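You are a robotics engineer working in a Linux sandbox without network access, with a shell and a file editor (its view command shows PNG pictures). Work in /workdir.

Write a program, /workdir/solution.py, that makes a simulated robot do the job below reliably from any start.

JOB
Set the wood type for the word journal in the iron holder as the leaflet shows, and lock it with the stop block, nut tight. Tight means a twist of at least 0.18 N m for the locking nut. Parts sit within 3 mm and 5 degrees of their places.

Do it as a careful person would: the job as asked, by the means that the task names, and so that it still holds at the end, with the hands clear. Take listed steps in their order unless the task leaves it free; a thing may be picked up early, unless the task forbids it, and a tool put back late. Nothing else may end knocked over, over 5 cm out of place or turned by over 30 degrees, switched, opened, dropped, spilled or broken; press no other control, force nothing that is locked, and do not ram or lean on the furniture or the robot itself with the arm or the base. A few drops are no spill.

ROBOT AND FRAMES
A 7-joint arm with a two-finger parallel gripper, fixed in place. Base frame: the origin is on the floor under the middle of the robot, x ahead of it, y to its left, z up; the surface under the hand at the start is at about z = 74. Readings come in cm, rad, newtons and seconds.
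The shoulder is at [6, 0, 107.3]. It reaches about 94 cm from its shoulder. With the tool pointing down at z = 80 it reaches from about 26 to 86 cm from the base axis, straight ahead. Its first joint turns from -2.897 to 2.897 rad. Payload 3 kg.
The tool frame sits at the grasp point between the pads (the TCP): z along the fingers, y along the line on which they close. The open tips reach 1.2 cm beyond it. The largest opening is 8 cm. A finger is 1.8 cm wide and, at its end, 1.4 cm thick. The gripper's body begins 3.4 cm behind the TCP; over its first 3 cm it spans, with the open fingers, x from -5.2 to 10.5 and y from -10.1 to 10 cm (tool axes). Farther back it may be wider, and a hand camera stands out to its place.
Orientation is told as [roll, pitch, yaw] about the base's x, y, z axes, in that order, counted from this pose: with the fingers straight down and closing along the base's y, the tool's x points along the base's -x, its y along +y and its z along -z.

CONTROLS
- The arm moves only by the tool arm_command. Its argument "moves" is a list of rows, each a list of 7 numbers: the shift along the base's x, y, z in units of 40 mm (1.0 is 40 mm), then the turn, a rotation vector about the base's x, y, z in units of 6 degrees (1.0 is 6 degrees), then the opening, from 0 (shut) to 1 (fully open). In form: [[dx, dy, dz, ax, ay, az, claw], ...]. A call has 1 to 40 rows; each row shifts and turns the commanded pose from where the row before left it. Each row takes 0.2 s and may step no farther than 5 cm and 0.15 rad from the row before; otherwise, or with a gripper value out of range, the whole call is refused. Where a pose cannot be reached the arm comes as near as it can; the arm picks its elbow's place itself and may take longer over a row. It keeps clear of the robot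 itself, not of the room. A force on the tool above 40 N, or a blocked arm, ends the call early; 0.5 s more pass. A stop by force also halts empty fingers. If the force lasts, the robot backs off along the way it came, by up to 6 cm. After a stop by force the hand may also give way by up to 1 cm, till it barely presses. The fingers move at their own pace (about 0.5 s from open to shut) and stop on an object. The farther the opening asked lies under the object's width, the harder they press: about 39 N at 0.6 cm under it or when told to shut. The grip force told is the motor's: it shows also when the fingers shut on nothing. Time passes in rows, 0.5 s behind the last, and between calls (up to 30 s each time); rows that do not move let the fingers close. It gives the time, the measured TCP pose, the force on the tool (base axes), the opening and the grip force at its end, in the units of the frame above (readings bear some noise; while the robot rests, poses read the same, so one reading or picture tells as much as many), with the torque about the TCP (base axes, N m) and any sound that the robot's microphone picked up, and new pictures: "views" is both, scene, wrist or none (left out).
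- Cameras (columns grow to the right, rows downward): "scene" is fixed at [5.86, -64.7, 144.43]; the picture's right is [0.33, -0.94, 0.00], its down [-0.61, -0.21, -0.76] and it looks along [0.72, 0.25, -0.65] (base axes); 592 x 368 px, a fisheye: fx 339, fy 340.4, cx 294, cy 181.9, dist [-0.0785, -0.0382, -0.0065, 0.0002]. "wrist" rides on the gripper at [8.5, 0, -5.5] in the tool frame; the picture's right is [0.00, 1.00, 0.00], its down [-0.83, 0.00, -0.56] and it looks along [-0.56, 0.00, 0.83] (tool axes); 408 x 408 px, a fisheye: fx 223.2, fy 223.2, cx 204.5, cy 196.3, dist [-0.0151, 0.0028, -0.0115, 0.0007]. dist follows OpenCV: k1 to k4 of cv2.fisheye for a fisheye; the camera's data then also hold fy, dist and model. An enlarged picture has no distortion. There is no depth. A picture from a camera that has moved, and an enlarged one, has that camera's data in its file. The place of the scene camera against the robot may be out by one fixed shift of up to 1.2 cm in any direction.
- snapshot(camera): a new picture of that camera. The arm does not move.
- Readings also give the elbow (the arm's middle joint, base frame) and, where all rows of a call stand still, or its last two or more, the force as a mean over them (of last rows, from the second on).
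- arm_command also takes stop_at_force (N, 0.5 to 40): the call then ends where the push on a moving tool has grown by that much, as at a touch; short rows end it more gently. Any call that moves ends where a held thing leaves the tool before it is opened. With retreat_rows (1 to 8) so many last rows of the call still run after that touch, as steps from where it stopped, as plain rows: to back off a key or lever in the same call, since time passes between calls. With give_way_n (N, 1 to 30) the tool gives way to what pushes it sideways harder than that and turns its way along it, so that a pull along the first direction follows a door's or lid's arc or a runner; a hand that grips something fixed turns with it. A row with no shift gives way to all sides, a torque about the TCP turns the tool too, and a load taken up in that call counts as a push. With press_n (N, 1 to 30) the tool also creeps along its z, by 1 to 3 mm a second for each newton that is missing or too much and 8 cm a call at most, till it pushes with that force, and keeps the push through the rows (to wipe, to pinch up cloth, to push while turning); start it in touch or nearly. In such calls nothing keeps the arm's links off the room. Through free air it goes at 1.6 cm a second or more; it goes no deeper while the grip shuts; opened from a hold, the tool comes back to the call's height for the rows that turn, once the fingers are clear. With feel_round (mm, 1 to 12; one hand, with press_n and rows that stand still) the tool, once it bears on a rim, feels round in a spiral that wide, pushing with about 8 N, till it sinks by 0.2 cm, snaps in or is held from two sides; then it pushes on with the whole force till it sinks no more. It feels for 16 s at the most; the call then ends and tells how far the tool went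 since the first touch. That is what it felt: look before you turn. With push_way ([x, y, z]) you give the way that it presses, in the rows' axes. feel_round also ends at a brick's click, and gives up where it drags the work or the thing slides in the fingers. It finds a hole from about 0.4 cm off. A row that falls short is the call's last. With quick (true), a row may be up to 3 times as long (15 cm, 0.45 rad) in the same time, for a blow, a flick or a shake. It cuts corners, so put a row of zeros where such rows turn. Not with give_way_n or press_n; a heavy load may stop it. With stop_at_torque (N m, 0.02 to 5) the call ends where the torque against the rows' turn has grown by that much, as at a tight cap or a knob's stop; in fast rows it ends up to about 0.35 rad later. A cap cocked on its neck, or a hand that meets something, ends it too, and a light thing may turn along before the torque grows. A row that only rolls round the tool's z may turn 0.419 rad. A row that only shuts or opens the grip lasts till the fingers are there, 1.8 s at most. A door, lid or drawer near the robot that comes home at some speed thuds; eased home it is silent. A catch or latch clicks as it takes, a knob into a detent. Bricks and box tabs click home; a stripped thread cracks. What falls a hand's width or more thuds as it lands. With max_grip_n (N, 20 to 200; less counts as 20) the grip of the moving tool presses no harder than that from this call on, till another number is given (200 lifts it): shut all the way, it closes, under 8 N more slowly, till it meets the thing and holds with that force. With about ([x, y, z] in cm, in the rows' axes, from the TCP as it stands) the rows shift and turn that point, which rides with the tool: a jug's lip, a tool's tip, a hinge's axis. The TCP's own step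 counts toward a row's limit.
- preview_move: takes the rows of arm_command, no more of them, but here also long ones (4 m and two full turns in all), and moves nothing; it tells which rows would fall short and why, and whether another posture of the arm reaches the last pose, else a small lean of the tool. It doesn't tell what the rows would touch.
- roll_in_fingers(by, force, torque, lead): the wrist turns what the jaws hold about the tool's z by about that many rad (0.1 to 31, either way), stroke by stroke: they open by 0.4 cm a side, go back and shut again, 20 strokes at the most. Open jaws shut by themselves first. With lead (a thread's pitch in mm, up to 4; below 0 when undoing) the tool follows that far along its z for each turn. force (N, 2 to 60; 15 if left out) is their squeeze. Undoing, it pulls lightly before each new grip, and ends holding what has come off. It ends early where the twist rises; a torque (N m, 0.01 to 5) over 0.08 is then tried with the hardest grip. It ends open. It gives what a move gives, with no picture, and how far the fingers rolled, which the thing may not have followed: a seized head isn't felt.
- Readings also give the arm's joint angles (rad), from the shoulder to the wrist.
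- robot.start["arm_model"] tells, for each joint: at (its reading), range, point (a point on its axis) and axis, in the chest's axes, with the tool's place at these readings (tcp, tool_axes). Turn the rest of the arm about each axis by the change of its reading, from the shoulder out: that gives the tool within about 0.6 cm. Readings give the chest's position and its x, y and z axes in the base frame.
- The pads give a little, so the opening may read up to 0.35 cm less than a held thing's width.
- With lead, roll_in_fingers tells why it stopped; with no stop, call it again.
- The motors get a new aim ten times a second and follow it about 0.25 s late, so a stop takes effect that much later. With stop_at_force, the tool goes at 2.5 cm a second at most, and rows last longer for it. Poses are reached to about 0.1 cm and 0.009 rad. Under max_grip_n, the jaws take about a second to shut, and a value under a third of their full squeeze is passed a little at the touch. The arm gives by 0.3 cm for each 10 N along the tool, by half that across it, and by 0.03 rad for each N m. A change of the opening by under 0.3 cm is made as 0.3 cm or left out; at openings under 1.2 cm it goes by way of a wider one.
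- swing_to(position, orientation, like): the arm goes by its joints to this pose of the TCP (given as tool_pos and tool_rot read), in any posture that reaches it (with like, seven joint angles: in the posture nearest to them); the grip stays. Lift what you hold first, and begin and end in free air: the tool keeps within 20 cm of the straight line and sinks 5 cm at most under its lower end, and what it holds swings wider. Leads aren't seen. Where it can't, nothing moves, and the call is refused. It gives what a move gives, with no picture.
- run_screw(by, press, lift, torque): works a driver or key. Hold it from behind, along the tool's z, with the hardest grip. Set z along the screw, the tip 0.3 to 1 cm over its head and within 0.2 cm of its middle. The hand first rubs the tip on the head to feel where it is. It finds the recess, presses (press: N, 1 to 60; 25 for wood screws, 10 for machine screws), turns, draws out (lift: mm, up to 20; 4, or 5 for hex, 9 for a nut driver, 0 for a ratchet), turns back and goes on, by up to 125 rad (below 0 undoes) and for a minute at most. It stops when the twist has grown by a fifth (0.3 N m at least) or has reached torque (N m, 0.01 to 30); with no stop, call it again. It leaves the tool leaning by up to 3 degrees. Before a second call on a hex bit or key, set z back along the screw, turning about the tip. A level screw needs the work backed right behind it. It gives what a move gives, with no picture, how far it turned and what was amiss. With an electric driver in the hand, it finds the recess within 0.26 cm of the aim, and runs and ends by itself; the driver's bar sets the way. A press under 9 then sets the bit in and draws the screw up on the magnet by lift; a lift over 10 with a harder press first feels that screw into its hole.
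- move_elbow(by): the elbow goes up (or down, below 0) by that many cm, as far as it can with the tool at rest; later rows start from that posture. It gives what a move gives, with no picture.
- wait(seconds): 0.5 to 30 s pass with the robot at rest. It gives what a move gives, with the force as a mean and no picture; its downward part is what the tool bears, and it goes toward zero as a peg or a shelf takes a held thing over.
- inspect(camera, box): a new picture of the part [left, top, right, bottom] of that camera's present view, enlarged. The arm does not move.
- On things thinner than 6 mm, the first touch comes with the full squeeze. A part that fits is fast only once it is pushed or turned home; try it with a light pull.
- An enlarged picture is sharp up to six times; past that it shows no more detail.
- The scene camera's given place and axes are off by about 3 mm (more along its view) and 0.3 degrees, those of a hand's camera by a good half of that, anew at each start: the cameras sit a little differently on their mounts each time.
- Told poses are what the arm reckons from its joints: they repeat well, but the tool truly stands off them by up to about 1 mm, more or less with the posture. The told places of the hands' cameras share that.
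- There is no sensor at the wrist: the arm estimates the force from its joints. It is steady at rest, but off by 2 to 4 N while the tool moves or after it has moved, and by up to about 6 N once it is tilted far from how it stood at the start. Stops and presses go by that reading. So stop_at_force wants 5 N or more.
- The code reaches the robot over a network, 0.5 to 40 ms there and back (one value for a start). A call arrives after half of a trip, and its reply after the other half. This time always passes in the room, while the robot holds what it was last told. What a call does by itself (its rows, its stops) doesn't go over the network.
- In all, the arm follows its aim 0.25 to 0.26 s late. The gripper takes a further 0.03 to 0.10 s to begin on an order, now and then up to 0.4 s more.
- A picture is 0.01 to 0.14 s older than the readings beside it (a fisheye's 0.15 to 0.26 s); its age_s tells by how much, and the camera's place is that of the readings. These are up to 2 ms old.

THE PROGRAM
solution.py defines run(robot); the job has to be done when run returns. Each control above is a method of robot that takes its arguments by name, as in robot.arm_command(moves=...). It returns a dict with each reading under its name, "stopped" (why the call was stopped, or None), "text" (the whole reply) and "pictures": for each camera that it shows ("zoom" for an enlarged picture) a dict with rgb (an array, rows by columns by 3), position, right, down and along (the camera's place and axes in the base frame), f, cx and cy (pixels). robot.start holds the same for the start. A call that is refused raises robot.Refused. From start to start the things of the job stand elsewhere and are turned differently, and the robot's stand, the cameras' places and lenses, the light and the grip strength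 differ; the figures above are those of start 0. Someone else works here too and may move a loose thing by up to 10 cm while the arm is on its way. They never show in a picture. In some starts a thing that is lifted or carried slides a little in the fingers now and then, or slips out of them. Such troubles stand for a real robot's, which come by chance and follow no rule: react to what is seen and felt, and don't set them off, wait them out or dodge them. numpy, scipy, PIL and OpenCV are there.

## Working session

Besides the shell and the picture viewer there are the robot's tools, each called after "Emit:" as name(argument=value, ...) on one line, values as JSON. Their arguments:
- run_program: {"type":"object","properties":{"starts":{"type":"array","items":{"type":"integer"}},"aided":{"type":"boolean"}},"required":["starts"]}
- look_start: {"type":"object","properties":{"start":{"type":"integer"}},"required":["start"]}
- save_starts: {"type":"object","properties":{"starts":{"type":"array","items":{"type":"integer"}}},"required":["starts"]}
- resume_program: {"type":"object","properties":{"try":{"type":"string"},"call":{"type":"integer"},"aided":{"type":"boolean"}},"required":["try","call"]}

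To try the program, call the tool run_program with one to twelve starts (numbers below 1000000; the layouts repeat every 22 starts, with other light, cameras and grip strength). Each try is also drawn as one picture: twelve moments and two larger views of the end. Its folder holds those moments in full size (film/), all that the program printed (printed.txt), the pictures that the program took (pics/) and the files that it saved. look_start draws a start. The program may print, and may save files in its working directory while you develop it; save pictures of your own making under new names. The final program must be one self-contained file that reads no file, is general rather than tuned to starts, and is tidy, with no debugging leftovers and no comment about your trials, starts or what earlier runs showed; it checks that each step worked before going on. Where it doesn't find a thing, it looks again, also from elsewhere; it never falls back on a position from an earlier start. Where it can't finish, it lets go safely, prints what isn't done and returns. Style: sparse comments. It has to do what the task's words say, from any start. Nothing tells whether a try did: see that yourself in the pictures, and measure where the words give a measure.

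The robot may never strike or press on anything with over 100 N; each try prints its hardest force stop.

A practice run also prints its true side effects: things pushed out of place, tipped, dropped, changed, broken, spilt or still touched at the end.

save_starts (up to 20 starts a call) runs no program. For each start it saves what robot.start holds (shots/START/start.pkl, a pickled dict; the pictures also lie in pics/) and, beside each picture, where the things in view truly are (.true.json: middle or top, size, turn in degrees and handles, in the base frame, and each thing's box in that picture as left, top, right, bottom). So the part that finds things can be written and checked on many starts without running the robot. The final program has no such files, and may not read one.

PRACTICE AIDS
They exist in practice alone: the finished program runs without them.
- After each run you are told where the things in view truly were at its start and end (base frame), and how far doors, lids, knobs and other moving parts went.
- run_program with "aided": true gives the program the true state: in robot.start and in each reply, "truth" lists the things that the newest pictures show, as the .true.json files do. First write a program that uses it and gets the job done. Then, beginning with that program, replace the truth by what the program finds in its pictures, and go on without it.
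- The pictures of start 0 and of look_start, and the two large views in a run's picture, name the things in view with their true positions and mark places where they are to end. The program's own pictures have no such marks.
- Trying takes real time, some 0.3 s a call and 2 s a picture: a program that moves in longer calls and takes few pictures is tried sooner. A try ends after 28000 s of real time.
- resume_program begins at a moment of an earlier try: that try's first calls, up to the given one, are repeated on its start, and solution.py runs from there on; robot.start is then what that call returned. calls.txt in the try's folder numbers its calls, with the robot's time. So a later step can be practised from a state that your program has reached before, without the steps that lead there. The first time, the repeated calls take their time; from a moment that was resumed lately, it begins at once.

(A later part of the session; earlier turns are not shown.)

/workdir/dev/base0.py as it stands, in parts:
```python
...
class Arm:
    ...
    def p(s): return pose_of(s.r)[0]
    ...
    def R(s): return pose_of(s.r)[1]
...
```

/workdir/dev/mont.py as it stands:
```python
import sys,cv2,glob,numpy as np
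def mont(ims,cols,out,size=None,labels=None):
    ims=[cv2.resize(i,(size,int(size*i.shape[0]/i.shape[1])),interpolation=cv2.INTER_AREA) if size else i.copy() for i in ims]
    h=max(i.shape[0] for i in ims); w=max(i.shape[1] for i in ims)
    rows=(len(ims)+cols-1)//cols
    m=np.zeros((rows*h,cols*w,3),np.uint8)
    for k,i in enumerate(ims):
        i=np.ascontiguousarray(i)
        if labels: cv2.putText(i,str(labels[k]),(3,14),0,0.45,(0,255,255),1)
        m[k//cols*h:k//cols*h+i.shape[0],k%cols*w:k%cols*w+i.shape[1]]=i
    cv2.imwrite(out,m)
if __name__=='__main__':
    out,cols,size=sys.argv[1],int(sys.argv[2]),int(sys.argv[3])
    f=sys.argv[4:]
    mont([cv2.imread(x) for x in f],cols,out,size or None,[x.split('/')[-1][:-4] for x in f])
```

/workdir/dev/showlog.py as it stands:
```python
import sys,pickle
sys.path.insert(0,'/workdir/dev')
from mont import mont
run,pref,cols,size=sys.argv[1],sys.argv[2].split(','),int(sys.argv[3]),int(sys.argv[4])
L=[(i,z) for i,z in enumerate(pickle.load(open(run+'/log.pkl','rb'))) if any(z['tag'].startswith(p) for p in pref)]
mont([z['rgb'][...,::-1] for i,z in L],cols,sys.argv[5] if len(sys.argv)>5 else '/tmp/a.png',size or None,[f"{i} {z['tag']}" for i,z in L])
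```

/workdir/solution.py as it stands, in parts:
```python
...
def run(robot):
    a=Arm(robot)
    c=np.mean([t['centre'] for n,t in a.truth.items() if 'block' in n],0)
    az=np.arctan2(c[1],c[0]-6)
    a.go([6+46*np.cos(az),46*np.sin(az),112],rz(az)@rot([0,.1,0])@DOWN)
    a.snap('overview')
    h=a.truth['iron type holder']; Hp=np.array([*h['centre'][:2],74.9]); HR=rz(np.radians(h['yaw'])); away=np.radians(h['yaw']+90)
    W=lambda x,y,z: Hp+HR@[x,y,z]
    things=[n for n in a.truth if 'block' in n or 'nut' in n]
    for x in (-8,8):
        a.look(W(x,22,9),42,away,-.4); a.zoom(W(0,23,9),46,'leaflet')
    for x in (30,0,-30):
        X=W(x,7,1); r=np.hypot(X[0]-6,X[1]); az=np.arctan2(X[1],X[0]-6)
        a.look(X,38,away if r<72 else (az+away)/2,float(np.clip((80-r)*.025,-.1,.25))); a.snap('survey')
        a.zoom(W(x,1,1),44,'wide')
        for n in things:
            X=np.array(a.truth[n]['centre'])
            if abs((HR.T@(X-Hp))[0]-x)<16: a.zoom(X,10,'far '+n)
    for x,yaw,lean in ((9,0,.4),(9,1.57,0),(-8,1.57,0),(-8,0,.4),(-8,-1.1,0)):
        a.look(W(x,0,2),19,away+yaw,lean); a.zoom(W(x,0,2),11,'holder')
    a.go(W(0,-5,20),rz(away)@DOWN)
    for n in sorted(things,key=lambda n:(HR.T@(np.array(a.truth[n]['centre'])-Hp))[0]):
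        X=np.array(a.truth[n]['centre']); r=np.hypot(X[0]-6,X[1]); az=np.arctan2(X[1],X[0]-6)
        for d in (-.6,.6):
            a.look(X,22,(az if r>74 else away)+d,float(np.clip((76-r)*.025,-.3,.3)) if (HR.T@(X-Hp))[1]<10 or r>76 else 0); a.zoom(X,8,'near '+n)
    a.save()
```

View /tmp/a.png

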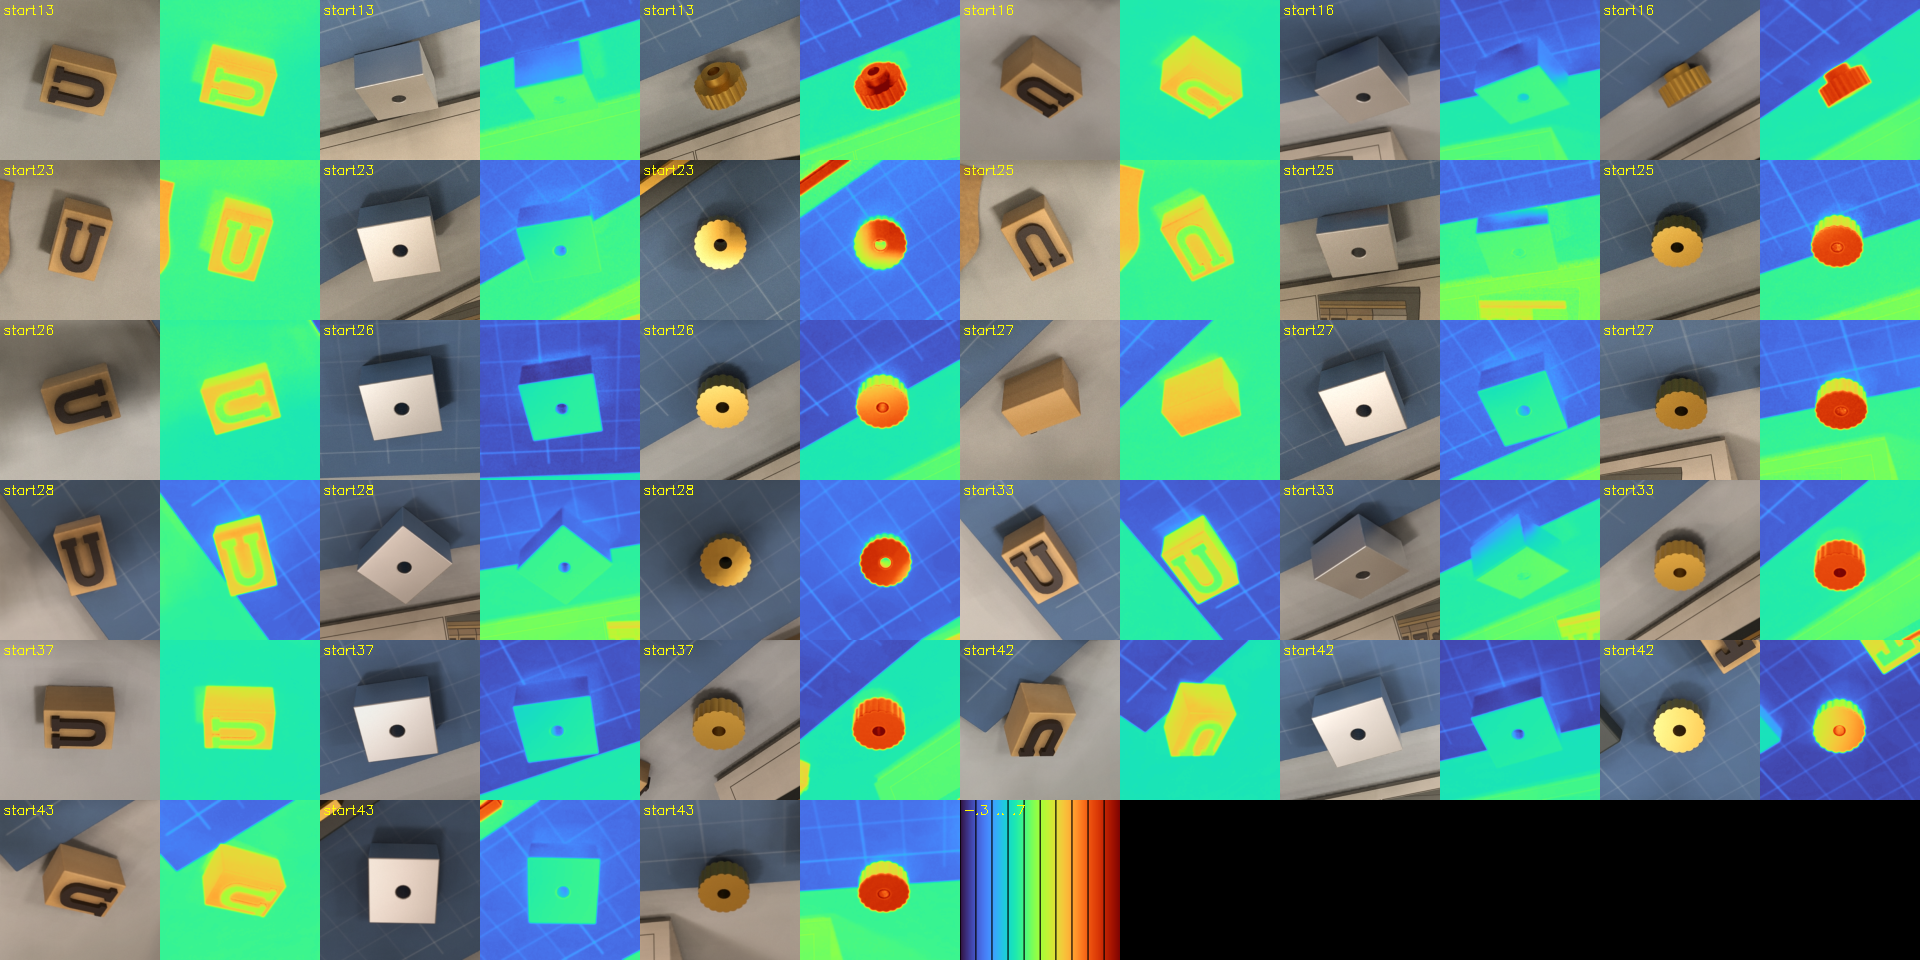

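```bash
mkdir -p /workdir/src; cd /workdir; cat > src/10_geometry.py <<'E'
import itertools

import cv2
import numpy as np
from scipy.optimize import least_squares
from scipy.spatial.transform import Rotation

# Lengths are in cm, angles in rad.
X, Y, Z = np.eye(3)
DEG = np.pi / 180


def unit(v):
    return v / np.maximum(np.linalg.norm(v, axis=-1, keepdims=True), 1e-9)


def turn(vector):
    return cv2.Rodrigues(np.asarray(vector, float))[0]


def turn_vector(matrix):
    return Rotation.from_matrix(matrix).as_rotvec()


def angle_between(a, b):
    return float(np.arccos(np.clip(unit(a) @ unit(b), -1, 1)))


def heading(v):
    return float(np.arctan2(v[1], v[0]))


def wrap(angle):
    return (angle + np.pi) % (2 * np.pi) - np.pi


class Pose:
    def __init__(self, p=(0, 0, 0), R=np.eye(3)):
        self.p, self.R = np.array(p, float), R

    def __call__(self, points):
        return np.asarray(points, float) @ self.R.T + self.p

    def __matmul__(self, other):
        return Pose(self(other.p), self.R @ other.R)

    def local(self, points):
        return (np.asarray(points, float) - self.p) @ self.R

    def inverse(self):
        return Pose(-self.p @ self.R, self.R.T)

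    def moved(self, shift=(0, 0, 0), spin=(0, 0, 0)):
        return Pose(self.p + shift, turn(spin) @ self.R)


E
cat > src/20_view.py <<'E'
# ---------------------------------------------------------------- pictures

class View:
    """A picture and its camera; mount corrects the camera's told place."""

    def __init__(self, picture, mount=Pose(), hand=None):
        axes = np.column_stack([picture[k] for k in ('right', 'down', 'along')])
        self.told = Pose(picture['position'], Rotation.from_matrix(axes).as_matrix())
        self.camera = self.told @ mount
        self.hand = hand
        self.f = np.array([picture['f'], picture.get('fy', picture['f'])], float)
        self.centre = np.array([picture['cx'], picture['cy']], float)
        self.dist = np.array(picture['dist'], float) if picture.get('model') == 'fisheye' else None
        self.rgb = picture['rgb']
        self.shape = self.rgb.shape[:2]
        self.smooth = cv2.GaussianBlur(self.rgb.astype(np.float32), (0, 0), 1.0)

    def project(self, points, camera=None):
        c = (camera or self.camera).local(points)
        if self.dist is None:
            return c[..., :2] / np.maximum(c[..., 2:], 1e-3) * self.f + self.centre
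        off_axis = np.arctan2(np.hypot(c[..., 0], c[..., 1]), c[..., 2])
        a = np.minimum(off_axis, 1.2)
        radius = off_axis * (1 + sum(k * a ** (2 * i + 2) for i, k in enumerate(self.dist)))
        return unit(c[..., :2]) * radius[..., None] * self.f + self.centre

    def rays(self, pixels):
        d = (np.asarray(pixels, float) - self.centre) / self.f
        if self.dist is not None:
            radius = np.linalg.norm(d, axis=-1, keepdims=True)
            a = radius
            for _ in range(5):
                a = radius / (1 + sum(k * a ** (2 * i + 2) for i, k in enumerate(self.dist)))
            d = unit(d) * np.tan(np.minimum(a, 1.5))
        return unit(np.concatenate([d, np.ones_like(d[..., :1])], -1)) @ self.camera.R.T

    def on_level(self, pixels, z):
        d = self.rays(pixels)
        return self.camera.p + d * (z - self.camera.p[2]) / np.minimum(d[..., 2:], -1e-3)

    def scale(self, point):
        """Pixels to the cm at that point."""
        return self.f[0] / max(self.camera.local(point)[2], 1.0)

    def inside(self, pixels, border=2):
        return ((pixels >= border) & (pixels < np.array(self.shape[::-1]) - 1 - border)).all(-1)

    def sample(self, pixels):
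        return sample(self.smooth, pixels)


def sample(image, pixels, mode=cv2.INTER_LINEAR):
    at = np.ascontiguousarray(pixels, np.float32).reshape(len(pixels), -1, 2)
    values = cv2.remap(image, at, None, mode, borderMode=cv2.BORDER_REPLICATE)
    return values.reshape(pixels.shape[:-1] + image.shape[2:])


def warmth(rgb):
    return (rgb[..., 0] - rgb[..., 2]) / (rgb[..., 0] + rgb[..., 2] + 16)


def redness(rgb):
    return (rgb[..., 0] - rgb[..., 1]) / (rgb[..., 0] + rgb[..., 1] + 16)


def brightness(rgb):
    return (rgb[..., 0] + rgb[..., 1]) / 2


def ramp(value, low, high):
    return np.clip((value - low) / (high - low), 0, 1)


def disc(diameter):
    n = int(diameter) // 2 * 2 + 1
    return cv2.getStructuringElement(cv2.MORPH_ELLIPSE, (n, n))


E
cat > src/30_models.py <<'E'
# ---------------------------------------------------------------- shapes of the things

WOOD, INK, BRASS, METAL, RED, IRON = range(1, 7)


def rectangle(x0, x1, y0, y1):
    return np.array([[x0, y0], [x1, y0], [x1, y1], [x0, y1]], float)


def circle(radius, x=0.0, sides=20):
    a = np.arange(sides) * 2 * np.pi / sides
    return np.column_stack([x + radius * np.cos(a), radius * np.sin(a)])


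class Prism:
    """Rings (outer ones anticlockwise) drawn out from z0 to z1."""

    def __init__(self, stuff, rings, z0, z1, step=0.2):
        self.stuff, self.z0, self.z1 = stuff, z0, z1
        self.convex = len(rings) == 1 and cv2.isContourConvex(rings[0].astype(np.float32))
        self.splits = np.cumsum([len(r) for r in rings])[:-1]
        flat = np.vstack(rings)
        self.corners = np.array([np.column_stack([flat, np.full(len(flat), z)]) for z in (z0, z1)])
        marks = []
        for ring in rings:
            ring = np.column_stack([ring, np.zeros(len(ring))])
            sides = np.roll(ring, -1, 0) - ring
            normals = np.cross(unit(sides), Z)
            for i, (start, side, normal) in enumerate(zip(ring, sides, normals)):
                n = max(1, round(np.linalg.norm(side) / step))
                for s, (z, cap) in itertools.product((np.arange(n) + 0.5) / n, ((z0, -Z), (z1, Z))):
                    marks.append((start + s * side + z * Z, unit(side), cap, normal))
                n = int((z1 - z0) / step) if self.convex else 0
                for s in (np.arange(n) + 0.5) / max(n, 1):
                    marks.append((start + (z0 + s * (z1 - z0)) * Z, Z, normals[i - 1], normal))
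        self.points, self.tangents, self.face_a, self.face_b = np.array(marks).transpose(1, 0, 2)

    def paint(self, image, to_pixels, value):
        low, high = np.round(np.clip(to_pixels(self.corners), -2000, 2000) * 16).astype(np.int32)
        if self.convex:
            cv2.fillConvexPoly(image, cv2.convexHull(np.vstack([low, high])), value, shift=4)
            return
        for s in np.linspace(0, 1, 2 + min(int(np.abs(high - low).max()) // 32, 8)):
            level = (low + s * (high - low)).astype(np.int32)
            cv2.fillPoly(image, np.split(level, self.splits), value, shift=4)


class Shape:
    """Prisms stacked along z."""

    def __init__(self, prisms):
        self.prisms = prisms
        self.corners = np.vstack([p.corners.reshape(-1, 3) for p in prisms])

    def paint(self, image, pose, project, eye, value=None):
        height = pose.local(eye)[2]
        for prism in sorted(self.prisms, key=lambda p: -max(p.z0 - height, height - p.z1, 0)):
            prism.paint(image, lambda c: project(pose(c)), value or prism.stuff)
        return image

    def edges(self, pose, view, covers=()):
        """Visible edge points (own frame), their outward normals in the picture and their sorts."""
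        labels = self.paint(np.zeros(view.shape, np.uint8), pose, view.project, view.camera.p)
        covered = np.zeros(view.shape, np.uint8)
        for shape, place in covers:
            shape.paint(covered, place, view.project, view.camera.p, 1)
        covered = cv2.dilate(covered, np.ones((5, 5), np.uint8))
        eye, found = pose.local(view.camera.p), []
        for prism in self.prisms:
            look = unit(eye - prism.points)
            a, b = (prism.face_a * look).sum(1), (prism.face_b * look).sum(1)
            outline = a * b < 0
            crease = (np.minimum(a, b) > 0.15) & ((prism.face_a * prism.face_b).sum(1) < 0.5)
            keep = outline | (crease & (prism.stuff != INK))
            if not keep.any():
                continue
            points, outline = prism.points[keep], outline[keep]
            at = view.project(pose(points))
            along = view.project(pose(points + 0.01 * prism.tangents[keep])) - at
            normals = unit(along[:, ::-1] * [1, -1])
            outward = view.project(pose(points + 0.01 * (prism.face_a + prism.face_b)[keep])) - at
            normals *= np.where((normals * outward).sum(1, keepdims=True) < 0, -1, 1)
            inner, outer = (sample(labels, at + s * normals, cv2.INTER_NEAREST) for s in (-2.5, 2.5))
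            seen = (inner == prism.stuff) & (outer != INK) & ((outer != prism.stuff) == outline)
            seen &= view.inside(at, 4) & (sample(covered, at, cv2.INTER_NEAREST) == 0)
            found.append((points[seen], normals[seen], np.where(outline, prism.stuff, 0)[seen]))
        return [np.concatenate(part) for part in zip(*found)]


E
cat > src/40_fit.py <<'E'
# ---------------------------------------------------------------- fitting shapes to edges

def find_edges(view, pixels, normals, sorts, reach):
    """How far along each normal the picture's edge lies, and how clear it is (0 to 1)."""
    steps = np.arange(-int(reach) - 3, int(reach) + 4)
    line = pixels[:, None] + normals[:, None] * steps[:, None]
    beside = normals[:, None, ::-1] * [1.5, -1.5]
    rgb = (view.sample(line) + view.sample(line + beside) + view.sample(line - beside)) / 3
    inner, outer = rgb[:, :-4], rgb[:, 4:]
    level = brightness(inner + outer) / 2 + 15
    change = np.abs(outer - inner).max(-1) / level / 0.08
    cooler = (warmth(inner) - warmth(outer)) / 0.08
    lighter = (brightness(outer) - brightness(inner)) / level / 0.25
    less_red = (redness(inner) - redness(outer)) / 0.08
    sorts = sorts[:, None]
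    response = np.select([(sorts == WOOD) | (sorts == BRASS), sorts == INK, sorts == RED],
                         [cooler, lighter, less_red], change)
    steps = steps[3:-3]
    left, middle, right = response[:, :-2], response[:, 1:-1], response[:, 2:]
    merit = np.sqrt(np.clip(middle, 0, 3)) * np.exp(-0.7 * (steps / reach) ** 2)
    merit *= (middle >= left) & (middle > right)
    pick = np.arange(len(pixels)), merit.argmax(1)
    left, middle, right = left[pick], middle[pick], right[pick]
    offset = steps[pick[1]] + np.clip((right - left) / np.maximum(4 * middle - 2 * (left + right), 1e-6), -0.5, 0.5)
    return offset, ramp(middle, 0.25, 0.8) * (merit[pick] > 0)


def fit_edges(views, edges, place, start, spread, reaches):
    """Adjusts parameters till the edges lie on those of the pictures.

    edges(x, view) gives what Shape.edges gives; place(x, view) the thing's pose and the camera's.
    Returns the parameters and, for each edge point, its sort and how well it is borne out.
    """
    x, spread = np.array(start, float), np.array(spread, float)

    def pixels(x, view, points):
        pose, camera = place(x, view)
        return view.project(pose(points), camera)

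    support = np.zeros((2, 0))
    for reach in reaches:
        rows, offsets, weights, sorts = [], [], [], []
        for view in views:
            points, normals, sort = edges(x, view)
            if len(points) < 6:
                continue
            scale = view.scale(place(x, view)[0](points.mean(0)))
            at = pixels(x, view, points)
            offset, clear = find_edges(view, at, normals, sort, max(reach * scale, 2.5))
            rows.append(np.column_stack([((pixels(x + 1e-4 * e, view, points) - at) * normals).sum(1)
                                         for e in np.eye(len(x))]) / 1e-4 / scale)
            offsets.append(offset / scale)
            weights.append(clear)
            sorts.append(sort)
        if not rows:
            break
        rows, offsets, weights, sorts = (np.concatenate(a) for a in (rows, offsets, weights, sorts))
        rows, step = rows * spread, np.zeros(len(x))
        for _ in range(4):
            w = weights * np.where(sorts == 0, 0.3, 1) / (1 + ((offsets - rows @ step) / (0.3 * reach)) ** 2)
            w = w / max(0.1, reach) ** 2
            step = np.linalg.solve((rows.T * w) @ rows + np.eye(len(x)), (rows.T * w) @ offsets - (x - start) / spread)
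        x += step * spread
        support = np.array([sorts, weights * np.exp(-((offsets - rows @ step) / 0.06) ** 2)])
    return x, support


E
cat > dev/lib.py <<'E'
import glob,pickle,sys
sys.path.insert(0,'/workdir/dev')
from mont import mont
for _f in sorted(glob.glob('/workdir/src/*.py')): exec(compile(open(_f).read(),_f,'exec'))
def logs(pat='/workdir/runs/00[78]*'):
    return {r.split('start')[-1]:pickle.load(open(r+'/log.pkl','rb')) for r in sorted(glob.glob(pat))}
def draw(view,shape,pose,covers=(),k=1):
    im=cv2.resize(np.ascontiguousarray(view.rgb[...,::-1]),None,fx=k,fy=k,interpolation=cv2.INTER_CUBIC)
    P,N,S=shape.edges(pose,view,covers)
    for u,s in zip(view.project(pose(P)),S):
        cv2.circle(im,tuple(np.round(((u+.5)*k-.5)*16).astype(int)),16,{0:(255,0,255),INK:(255,255,0)}.get(s,(0,255,0)),-1,shift=4)
    return im
E
cat > /tmp/hold.py <<'E'
exec(open('/workdir/dev/lib.py').read())
names='pl pw pz ri ro rz rx0 redx0 redx1 redw redz'.split()
d0=np.array([12.6,3.2,1.0,1.8,2.25,2.0,-11.05,11.1,12.1,2.25,2.7])
def holder(d):
    pl,pw,pz,ri,ro,rz,rx0,a,b,rw,z=d
    return Shape([Prism(IRON,[rectangle(-pl,pl,-pw,pw)],0,pz,.4),Prism(BRASS,[rectangle(rx0,a,ri,ro)],pz,rz,.25),Prism(BRASS,[rectangle(rx0,a,-ro,-ri)],pz,rz,.25),Prism(RED,[rectangle(a,b,-rw,rw)],pz,z,.15)])
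S0=holder(d0)
# linear dependence of the points on the dims
def deform(P,d):
    pl,pw,pz,ri,ro,rz,rx0,a,b,rw,z=d
    Q=P.copy()
    Q[:,0]=np.interp(P[:,0],[-12.6,-11.05,11.1,12.1,12.6],[-pl,rx0,a,b,pl])
    red=(P[:,0]>11.09)&(P[:,0]<12.11)&(abs(P[:,1])<2.3)
    Q[:,1]=np.where(red,P[:,1]*rw/2.25,np.interp(P[:,1],[-3.2,-2.25,-1.8,1.8,2.25,3.2],[-pw,-ro,-ri,ri,ro,pw]))
    Q[:,2]=np.interp(P[:,2],[0,1,2,2.7],[0,pz,rz,z])
    return Q
ims=[];D=[]
for s,L in logs().items():
    h=L[-1]['truth']['iron type holder']; H=Pose([*h['centre'][:2],74.9],turn(Z*h['yaw']*DEG))
    V=[View(z) for z in L if z['tag']=='holder']
    def place(x,v):
        Hx=H.moved(x[:3],Z*x[3]); cam=v.told@Pose(x[4:7],turn(x[7:10])); 
        k=V.index(v); cam=cam.moved(x[21+3*k:24+3*k])
        return (lambda P:Hx(deform(np.atleast_2d(P),x[10:21])).reshape(np.shape(P))),cam
    def edges(x,v):
        v.camera=place(x,v)[1]; return S0.edges(H.moved(x[:3],Z*x[3]),v)
    x,sup=fit_edges(V,edges,place,np.r_[np.zeros(10),d0,np.zeros(15)],np.r_[[1,1,1,.05],[.15]*3,[.003]*3,[.2]*11,[.04]*15],[.5,.4,.3,.2,.15,.1,.1,.08])
    print(s,'H',np.round(x[:3],2),round(x[3]/DEG,2),'mount',np.round(x[4:7],2),np.round(x[7:10]/DEG,2),'sup',sup[1].mean().round(2),'views',np.round(np.abs(x[21:]).max(),2)); D.append(x[10:21])
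    if s=='23':
        for v in V: ims.append(draw(v,holder(x[10:21]),H.moved(x[:3],Z*x[3]),k=1.5))
D=np.array(D); print(dict(zip(names,D.mean(0).round(3)))); print(D.std(0).round(3))
mont(ims,3,'/tmp/a.png')
E
time python3 /tmp/hold.py
```

```text
13 H [ 0.04 -0.08  0.08] 0.03 mount [ 0.12 -0.04 -0.03] [-0.05  0.03 -0.01] sup 0.79 views 0.02
16 H [ 0.1  -0.03  0.04] 0.04 mount [-0.01 -0.08 -0.  ] [-0.05  0.01 -0.03] sup 0.78 views 0.02
23 H [-0.07  0.11 -0.11] 0.12 mount [ 0.01 -0.   -0.  ] [-0.06  0.11  0.01] sup 0.84 views 0.04
25 H [-0.   -0.09 -0.2 ] -0.11 mount [ 0.08  0.06 -0.  ] [-0.09  0.09 -0.07] sup 0.85 views 0.03
26 H [ 0.04 -0.05 -0.17] -0.17 mount [-0.12  0.09  0.03] [-0.1   0.05 -0.1 ] sup 0.84 views 0.03
27 H [-0.12 -0.04 -0.06] -0.01 mount [-0.04  0.04  0.01] [-0.07 -0.02 -0.08] sup 0.82 views 0.03
28 H [-0.    0.04 -0.1 ] -0.05 mount [-0.18  0.13 -0.04] [-0.13 -0.09  0.04] sup 0.83 views 0.03
33 H [-0.1  -0.02 -0.02] 0.05 mount [ 0.05 -0.03  0.01] [-0.02  0.12  0.04] sup 0.84 views 0.02
37 H [ 0.05  0.   -0.05] -0.05 mount [0.12 0.07 0.05] [-0.08  0.05  0.07] sup 0.87 views 0.03
42 H [ 0.1  -0.02 -0.03] 0.04 mount [ 0.03 -0.1  -0.02] [0.01 0.07 0.07] sup 0.82 views 0.02
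43 H [0.03 0.1  0.03] 0.03 mount [-0.03 -0.11 -0.01] [-0.03  0.   -0.13] sup 0.81 views 0.02
{'pl': np.float64(12.545), 'pw': np.float64(3.172), 'pz': np.float64(1.138), 'ri': np.float64(1.763), 'ro': np.float64(2.251), 'rz': np.float64(2.177), 'rx0': np.float64(-11.06), 'redx0': np.float64(11.057), 'redx1': np.float64(12.064), 'redw': np.float64(2.23), 'redz': np.float64(2.687)}
[0.039 0.032 0.03  0.017 0.023 0.036 0.025 0.028 0.035 0.023 0.029]
real	0m3.758s
user	0m6.092s
sys	0m0.428s
```

View /tmp/a.png

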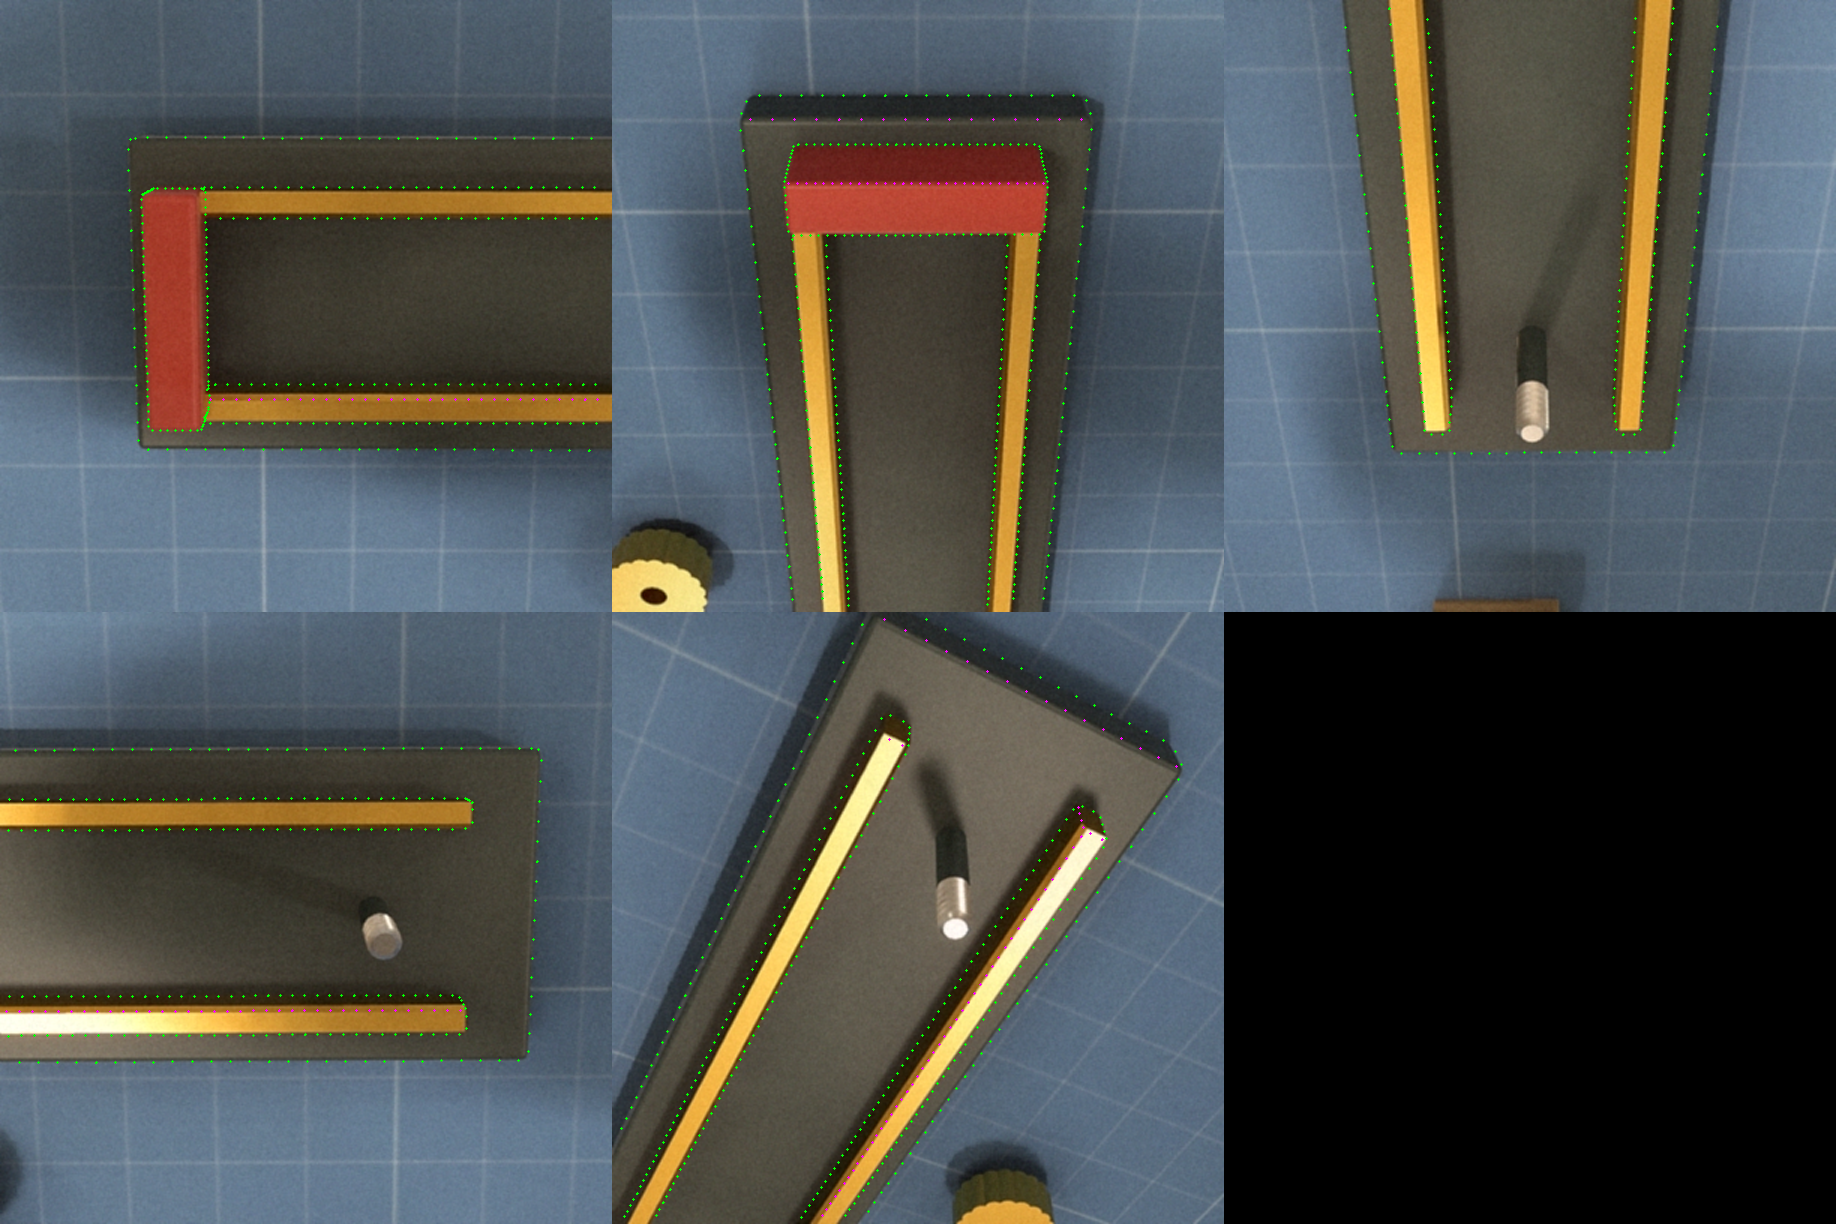

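```bash
cd /workdir; python3 - <<'E'
s=open('src/40_fit.py').read()
a=s.index("    steps = steps[3:-3]"); b=s.index("def fit_edges")
s=s[:a]+'''    middle = response[:, 1:-1]
    merit = np.sqrt(np.clip(middle, 0, 3)) * np.exp(-0.7 * (steps[3:-3] / reach) ** 2)
    merit *= (middle >= response[:, :-2]) & (middle > response[:, 2:])
    row, peak = np.arange(len(pixels))[:, None], merit.argmax(1)[:, None] + 1
    # Colour ratios shift an edge toward its darker side, so it is placed by the plain colour step.
    near = np.clip(peak + np.arange(-2, 3), 0, response.shape[1] - 1)
    jump = (outer - inner)[row, near]
    jump = np.maximum((jump * jump[:, 2:3]).sum(-1), 0)
    jump = np.maximum(jump - 0.5 * jump.max(1, keepdims=True), 1e-6)
    offset = (jump * steps[near + 2]).sum(1) / jump.sum(1)
    return offset, ramp(response[row, peak][:, 0], 0.25, 0.8) * (merit.max(1) > 0)


'''+s[b:]
open('src/40_fit.py','w').write(s)
s=open('/tmp/hold.py').read()
s=s.replace("[1,1,1,.05]","[1,1,.02,.05]").replace("d0=np.array([12.6,3.2,1.0,1.8,2.25,2.0,-11.05,11.1,12.1,2.25,2.7])","d0=np.array([12.6,3.2,1.0,1.8,2.25,2.0,-11.05,11.1,12.1,2.25,2.7]);OUT={}")
s=s.replace("D.append(x[10:21])","D.append(x[10:21]); OUT[s]=(x[:4],x[4:10])")
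s+='''
pickle.dump(OUT,open('/tmp/mounts.pkl','wb'))
ims=[]
for s,L in list(logs().items())[2:6]:
    h=L[-1]['truth']['iron type holder']; x,m=OUT[s]; H=Pose([*h['centre'][:2],74.9],turn(Z*h['yaw']*DEG)).moved(x[:3],Z*x[3])
    for k in (2,4):
        v=View([z for z in L if z['tag']=='holder'][k],Pose(m[:3],turn(m[3:])))
        e=H.local(v.camera.p)-[-9.25,0,3]; side=unit(np.cross(Z,e))
        g=np.stack(np.meshgrid(np.arange(-1,1,.01),np.arange(4.8,.4,-.01)),-1)
        im=np.clip(v.sample(v.project(H([-9.25,0,0]+g[...,:1]*side+g[...,1:]*Z)))*1.3,0,255).astype(np.uint8)[...,::-1].copy()
        for z in (1,2,3,4,4.2): cv2.line(im,(0,int((4.8-z)*100)),(40,int((4.8-z)*100)),(0,255,0))
        for y in (70,100,130): cv2.line(im,(y,0),(y,25),(0,255,0))
        ims.append(im)
mont(ims,8,'/tmp/b.png')
'''
open('/tmp/hold.py','w').write(s)
E
python3 /tmp/hold.py
```

```text
13 H [ 0.02 -0.08  0.  ] 0.02 mount [ 0.1  -0.03 -0.02] [ 0.03  0.12 -0.04] sup 0.72 views 0.02
16 H [ 0.08 -0.02 -0.  ] -0.02 mount [-0.   -0.06  0.  ] [ 0.02  0.07 -0.05] sup 0.75 views 0.02
23 H [-0.06  0.11 -0.  ] 0.13 mount [0.01 0.04 0.  ] [-0.06  0.12 -0.01] sup 0.78 views 0.04
25 H [-0.   -0.08 -0.  ] -0.08 mount [ 0.09  0.11 -0.  ] [-0.06  0.1  -0.09] sup 0.78 views 0.03
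26 H [ 0.04 -0.02 -0.  ] -0.16 mount [-0.11  0.13  0.02] [-0.04  0.06 -0.12] sup 0.78 views 0.02
27 H [-0.13 -0.02 -0.  ] -0.04 mount [-0.05  0.05 -0.  ] [-0.06  0.05 -0.11] sup 0.75 views 0.03
28 H [ 0.    0.04 -0.  ] -0.03 mount [-0.18  0.17 -0.04] [-0.1  -0.07  0.01] sup 0.77 views 0.03
33 H [-0.1  -0.02 -0.  ] 0.06 mount [ 0.06 -0.02  0.01] [0.01 0.12 0.03] sup 0.78 views 0.03
37 H [ 0.04  0.   -0.  ] -0.04 mount [0.12 0.08 0.05] [-0.04  0.07  0.05] sup 0.81 views 0.03
42 H [ 0.1  -0.02 -0.  ] 0.02 mount [ 0.02 -0.08 -0.01] [0.01 0.12 0.03] sup 0.76 views 0.02
43 H [ 0.02  0.11 -0.  ] -0.0 mount [-0.04 -0.11 -0.  ] [ 0.01  0.08 -0.15] sup 0.75 views 0.02
{'pl': np.float64(12.546), 'pw': np.float64(3.177), 'pz': np.float64(1.089), 'ri': np.float64(1.79), 'ro': np.float64(2.217), 'rz': np.float64(2.145), 'rx0': np.float64(-11.06), 'redx0': np.float64(11.083), 'redx1': np.float64(12.049), 'redw': np.float64(2.218), 'redz': np.float64(2.664)}
[0.04  0.032 0.039 0.02  0.024 0.038 0.025 0.028 0.038 0.022 0.039]
```

View /tmp/b.png

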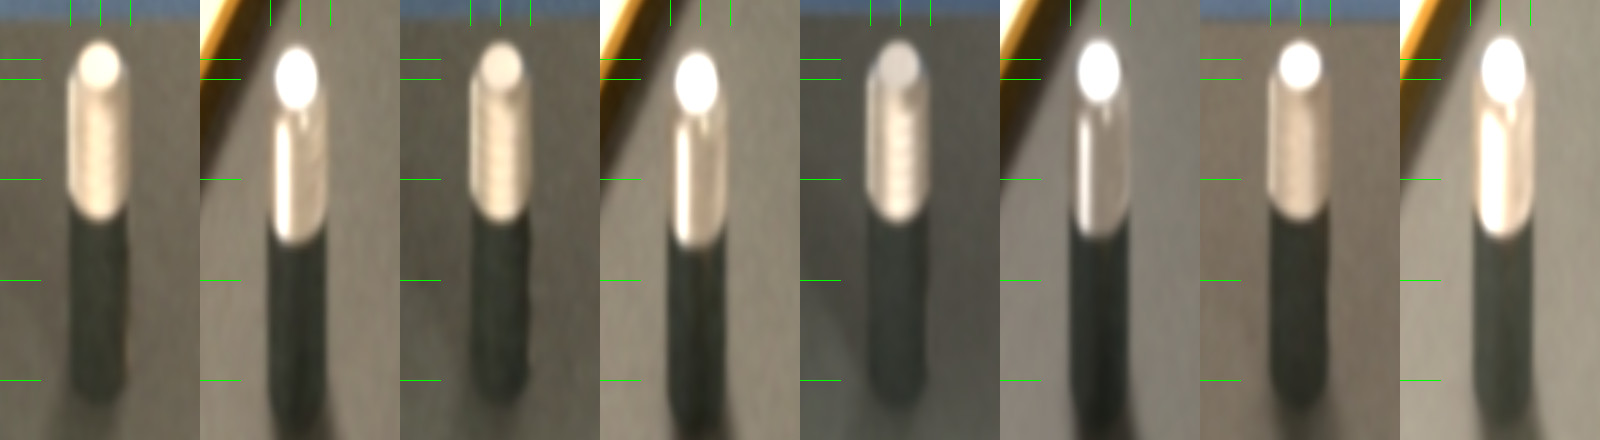

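```bash
cd /workdir; cat > /tmp/glyph.py <<'E'
exec(open('/workdir/dev/lib.py').read())
import os
M=pickle.load(open('/tmp/mounts.pkl','rb')); LL=logs()
W=dict(j=1.5,o=2.4,u=2.5,r=2.2,n=2.6,a=2.7,l=1.9,flower=2.8,e=1.8,t=2.1)
G=pickle.load(open('/tmp/glyphs.pkl','rb')) if os.path.exists('/tmp/glyphs.pkl') else {}
res=.02; g=np.stack(np.meshgrid(np.arange(-1.6,1.6,res)+res/2,np.arange(1.8,-1.8,-res)-res/2),-1)
ims=[];NG={}
for k,w in W.items():
    name='flower block' if k=='flower' else f'letter {k} block'
    S=Shape([Prism(WOOD,[rectangle(-w/2,w/2,-1.7,1.7)],-1.15,.85,.15)]+([Prism(INK,G[k],.85,1.15,.12)] if k in G else []))
    stack=[];dims=[];sups=[]
    for s,L in LL.items():
        t=L[-1]['truth'].get(name)
        if t is None or t['tilt']: continue
        m=M[s][1]; V=[View(z,Pose(m[:3],turn(m[3:]))) for z in L if z['tag']=='near '+name]
        if len(V)<2: continue
        P0=Pose(t['centre'],turn(Z*t['yaw']*DEG)); P0.p[2]=t['foot_top_z'][0]+1.15
        def place(x,v):
            P=P0.moved(x[:3],x[3:6])
            def f(Q):
                Q2=np.atleast_2d(Q).copy(); body=(abs(Q2[:,0])>w/2-1e-6)|(abs(Q2[:,1])>1.7-1e-6)
                Q2[body]*=[1+x[6]/w,1+x[7]/3.4,1]; Q2[:,2]=np.interp(Q2[:,2],[-1.15,.85,1.15],[-1.15,.85+x[8],1.15+x[9]])
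                return P(Q2).reshape(np.shape(Q))
            return f,v.camera.moved(x[10:13]*(1 if v is V[0] else -1))
        x,sup=fit_edges(V,lambda x,v:S.edges(P0.moved(x[:3],x[3:6]),v),place,np.zeros(13),[.3,.3,.2,.01,.01,.05,.1,.1,.2,.2,.02,.02,.02],[.3,.25,.2,.15,.1,.08])
        dims.append(x[6:10]); sups.append(sup[1].mean())
        P=P0.moved(x[:3],x[3:6])
        for v in V:
            cam=place(x,v)[1]
            rgb=v.sample(v.project(P(np.dstack([g,np.full(g.shape[:2],1.15+x[9]*(k in G))])),cam))
            b=brightness(rgb); c=b[50:130,55:105]
            stack.append(ramp(b,np.percentile(c,20),np.percentile(b[15:-15,60:100],90)))
    dims=np.array(dims); print(k,len(dims),(np.median(dims,0)+[w,3.4,2.0,2.3]).round(3),dims.std(0).round(3),np.mean(sups).round(2))
    q=np.percentile(np.array(stack),85,axis=0).astype(np.float32)
    q[(abs(g[...,0])>w/2-.07)|(abs(g[...,1])>1.6)]=1
    q=cv2.resize(q,None,fx=2,fy=2,interpolation=cv2.INTER_CUBIC)
    mask=cv2.morphologyEx((q<.47).astype(np.uint8),cv2.MORPH_OPEN,disc(7))
    cs,h=cv2.findContours(mask,cv2.RETR_CCOMP,cv2.CHAIN_APPROX_NONE)
    rings=[]
    im=cv2.cvtColor((q.clip(0,1)*255).astype(np.uint8),cv2.COLOR_GRAY2BGR)
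    for c,hh in zip(cs,h[0]):
        if cv2.contourArea(c)<300: continue
        c=cv2.approxPolyDP(c,3.2,True); cv2.polylines(im,[c],True,(0,0,255))
        r=(c[:,0]+.5)*[.01,-.01]+[-1.6,1.8]
        area=np.sum(r[:,0]*np.roll(r[:,1],-1)-r[:,1]*np.roll(r[:,0],-1))
        if (area>0)!=(hh[3]<0): r=r[::-1]
        rings.append(r)
    NG[k]=rings; ims.append(im); print('   ',[len(r) for r in rings],np.vstack(rings).min(0).round(2),np.vstack(rings).max(0).round(2))
pickle.dump(NG,open('/tmp/glyphs.pkl','wb'))
mont(ims,5,'/tmp/a.png')
E
rm -f /tmp/glyphs.pkl; python3 /tmp/glyph.py >/dev/null; python3 /tmp/glyph.py > /dev/null; python3 /tmp/glyph.py
```

```text
j 9 [1.478 3.37  1.986 2.33 ] [0.011 0.014 0.025 0.031] 0.93
    [23] [-0.64 -1.28] [0.65 1.27]
o 8 [2.331 3.361 1.995 2.339] [0.015 0.022 0.02  0.034] 0.93
    [17, 15] [-0.82 -1.26] [0.86 1.27]
u 8 [2.439 3.365 1.96  2.357] [0.022 0.03  0.036 0.026] 0.91
    [30] [-0.9  -1.24] [0.9  1.25]
r 10 [2.183 3.381 1.978 2.35 ] [0.026 0.027 0.016 0.029] 0.87
    [38, 10] [-0.82 -1.24] [0.86 1.2 ]
n 8 [2.541 3.379 1.971 2.342] [0.014 0.015 0.017 0.021] 0.91
    [31] [-0.97 -1.24] [0.96 1.27]
a 10 [2.643 3.381 1.993 2.354] [0.016 0.021 0.024 0.038] 0.91
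    [25, 8] [-0.99 -1.26] [0.96 1.25]
l 11 [1.875 3.368 1.992 2.333] [0.014 0.026 0.018 0.032] 0.93
    [19] [-0.75 -1.26] [0.71 1.28]
flower 8 [2.777 3.373 1.987 2.358] [0.022 0.028 0.025 0.036] 0.88
    [39, 8] [-1.33 -1.3 ] [1.31 1.28]
e 7 [1.774 3.363 1.984 2.419] [0.01  0.018 0.018 0.02 ] 0.83
    [29] [-0.68 -1.4 ] [0.75 1.2 ]
t 7 [2.058 3.369 2.    2.415] [0.019 0.028 0.02  0.043] 0.88
    [25] [-0.77 -1.44] [0.79 1.23]
```

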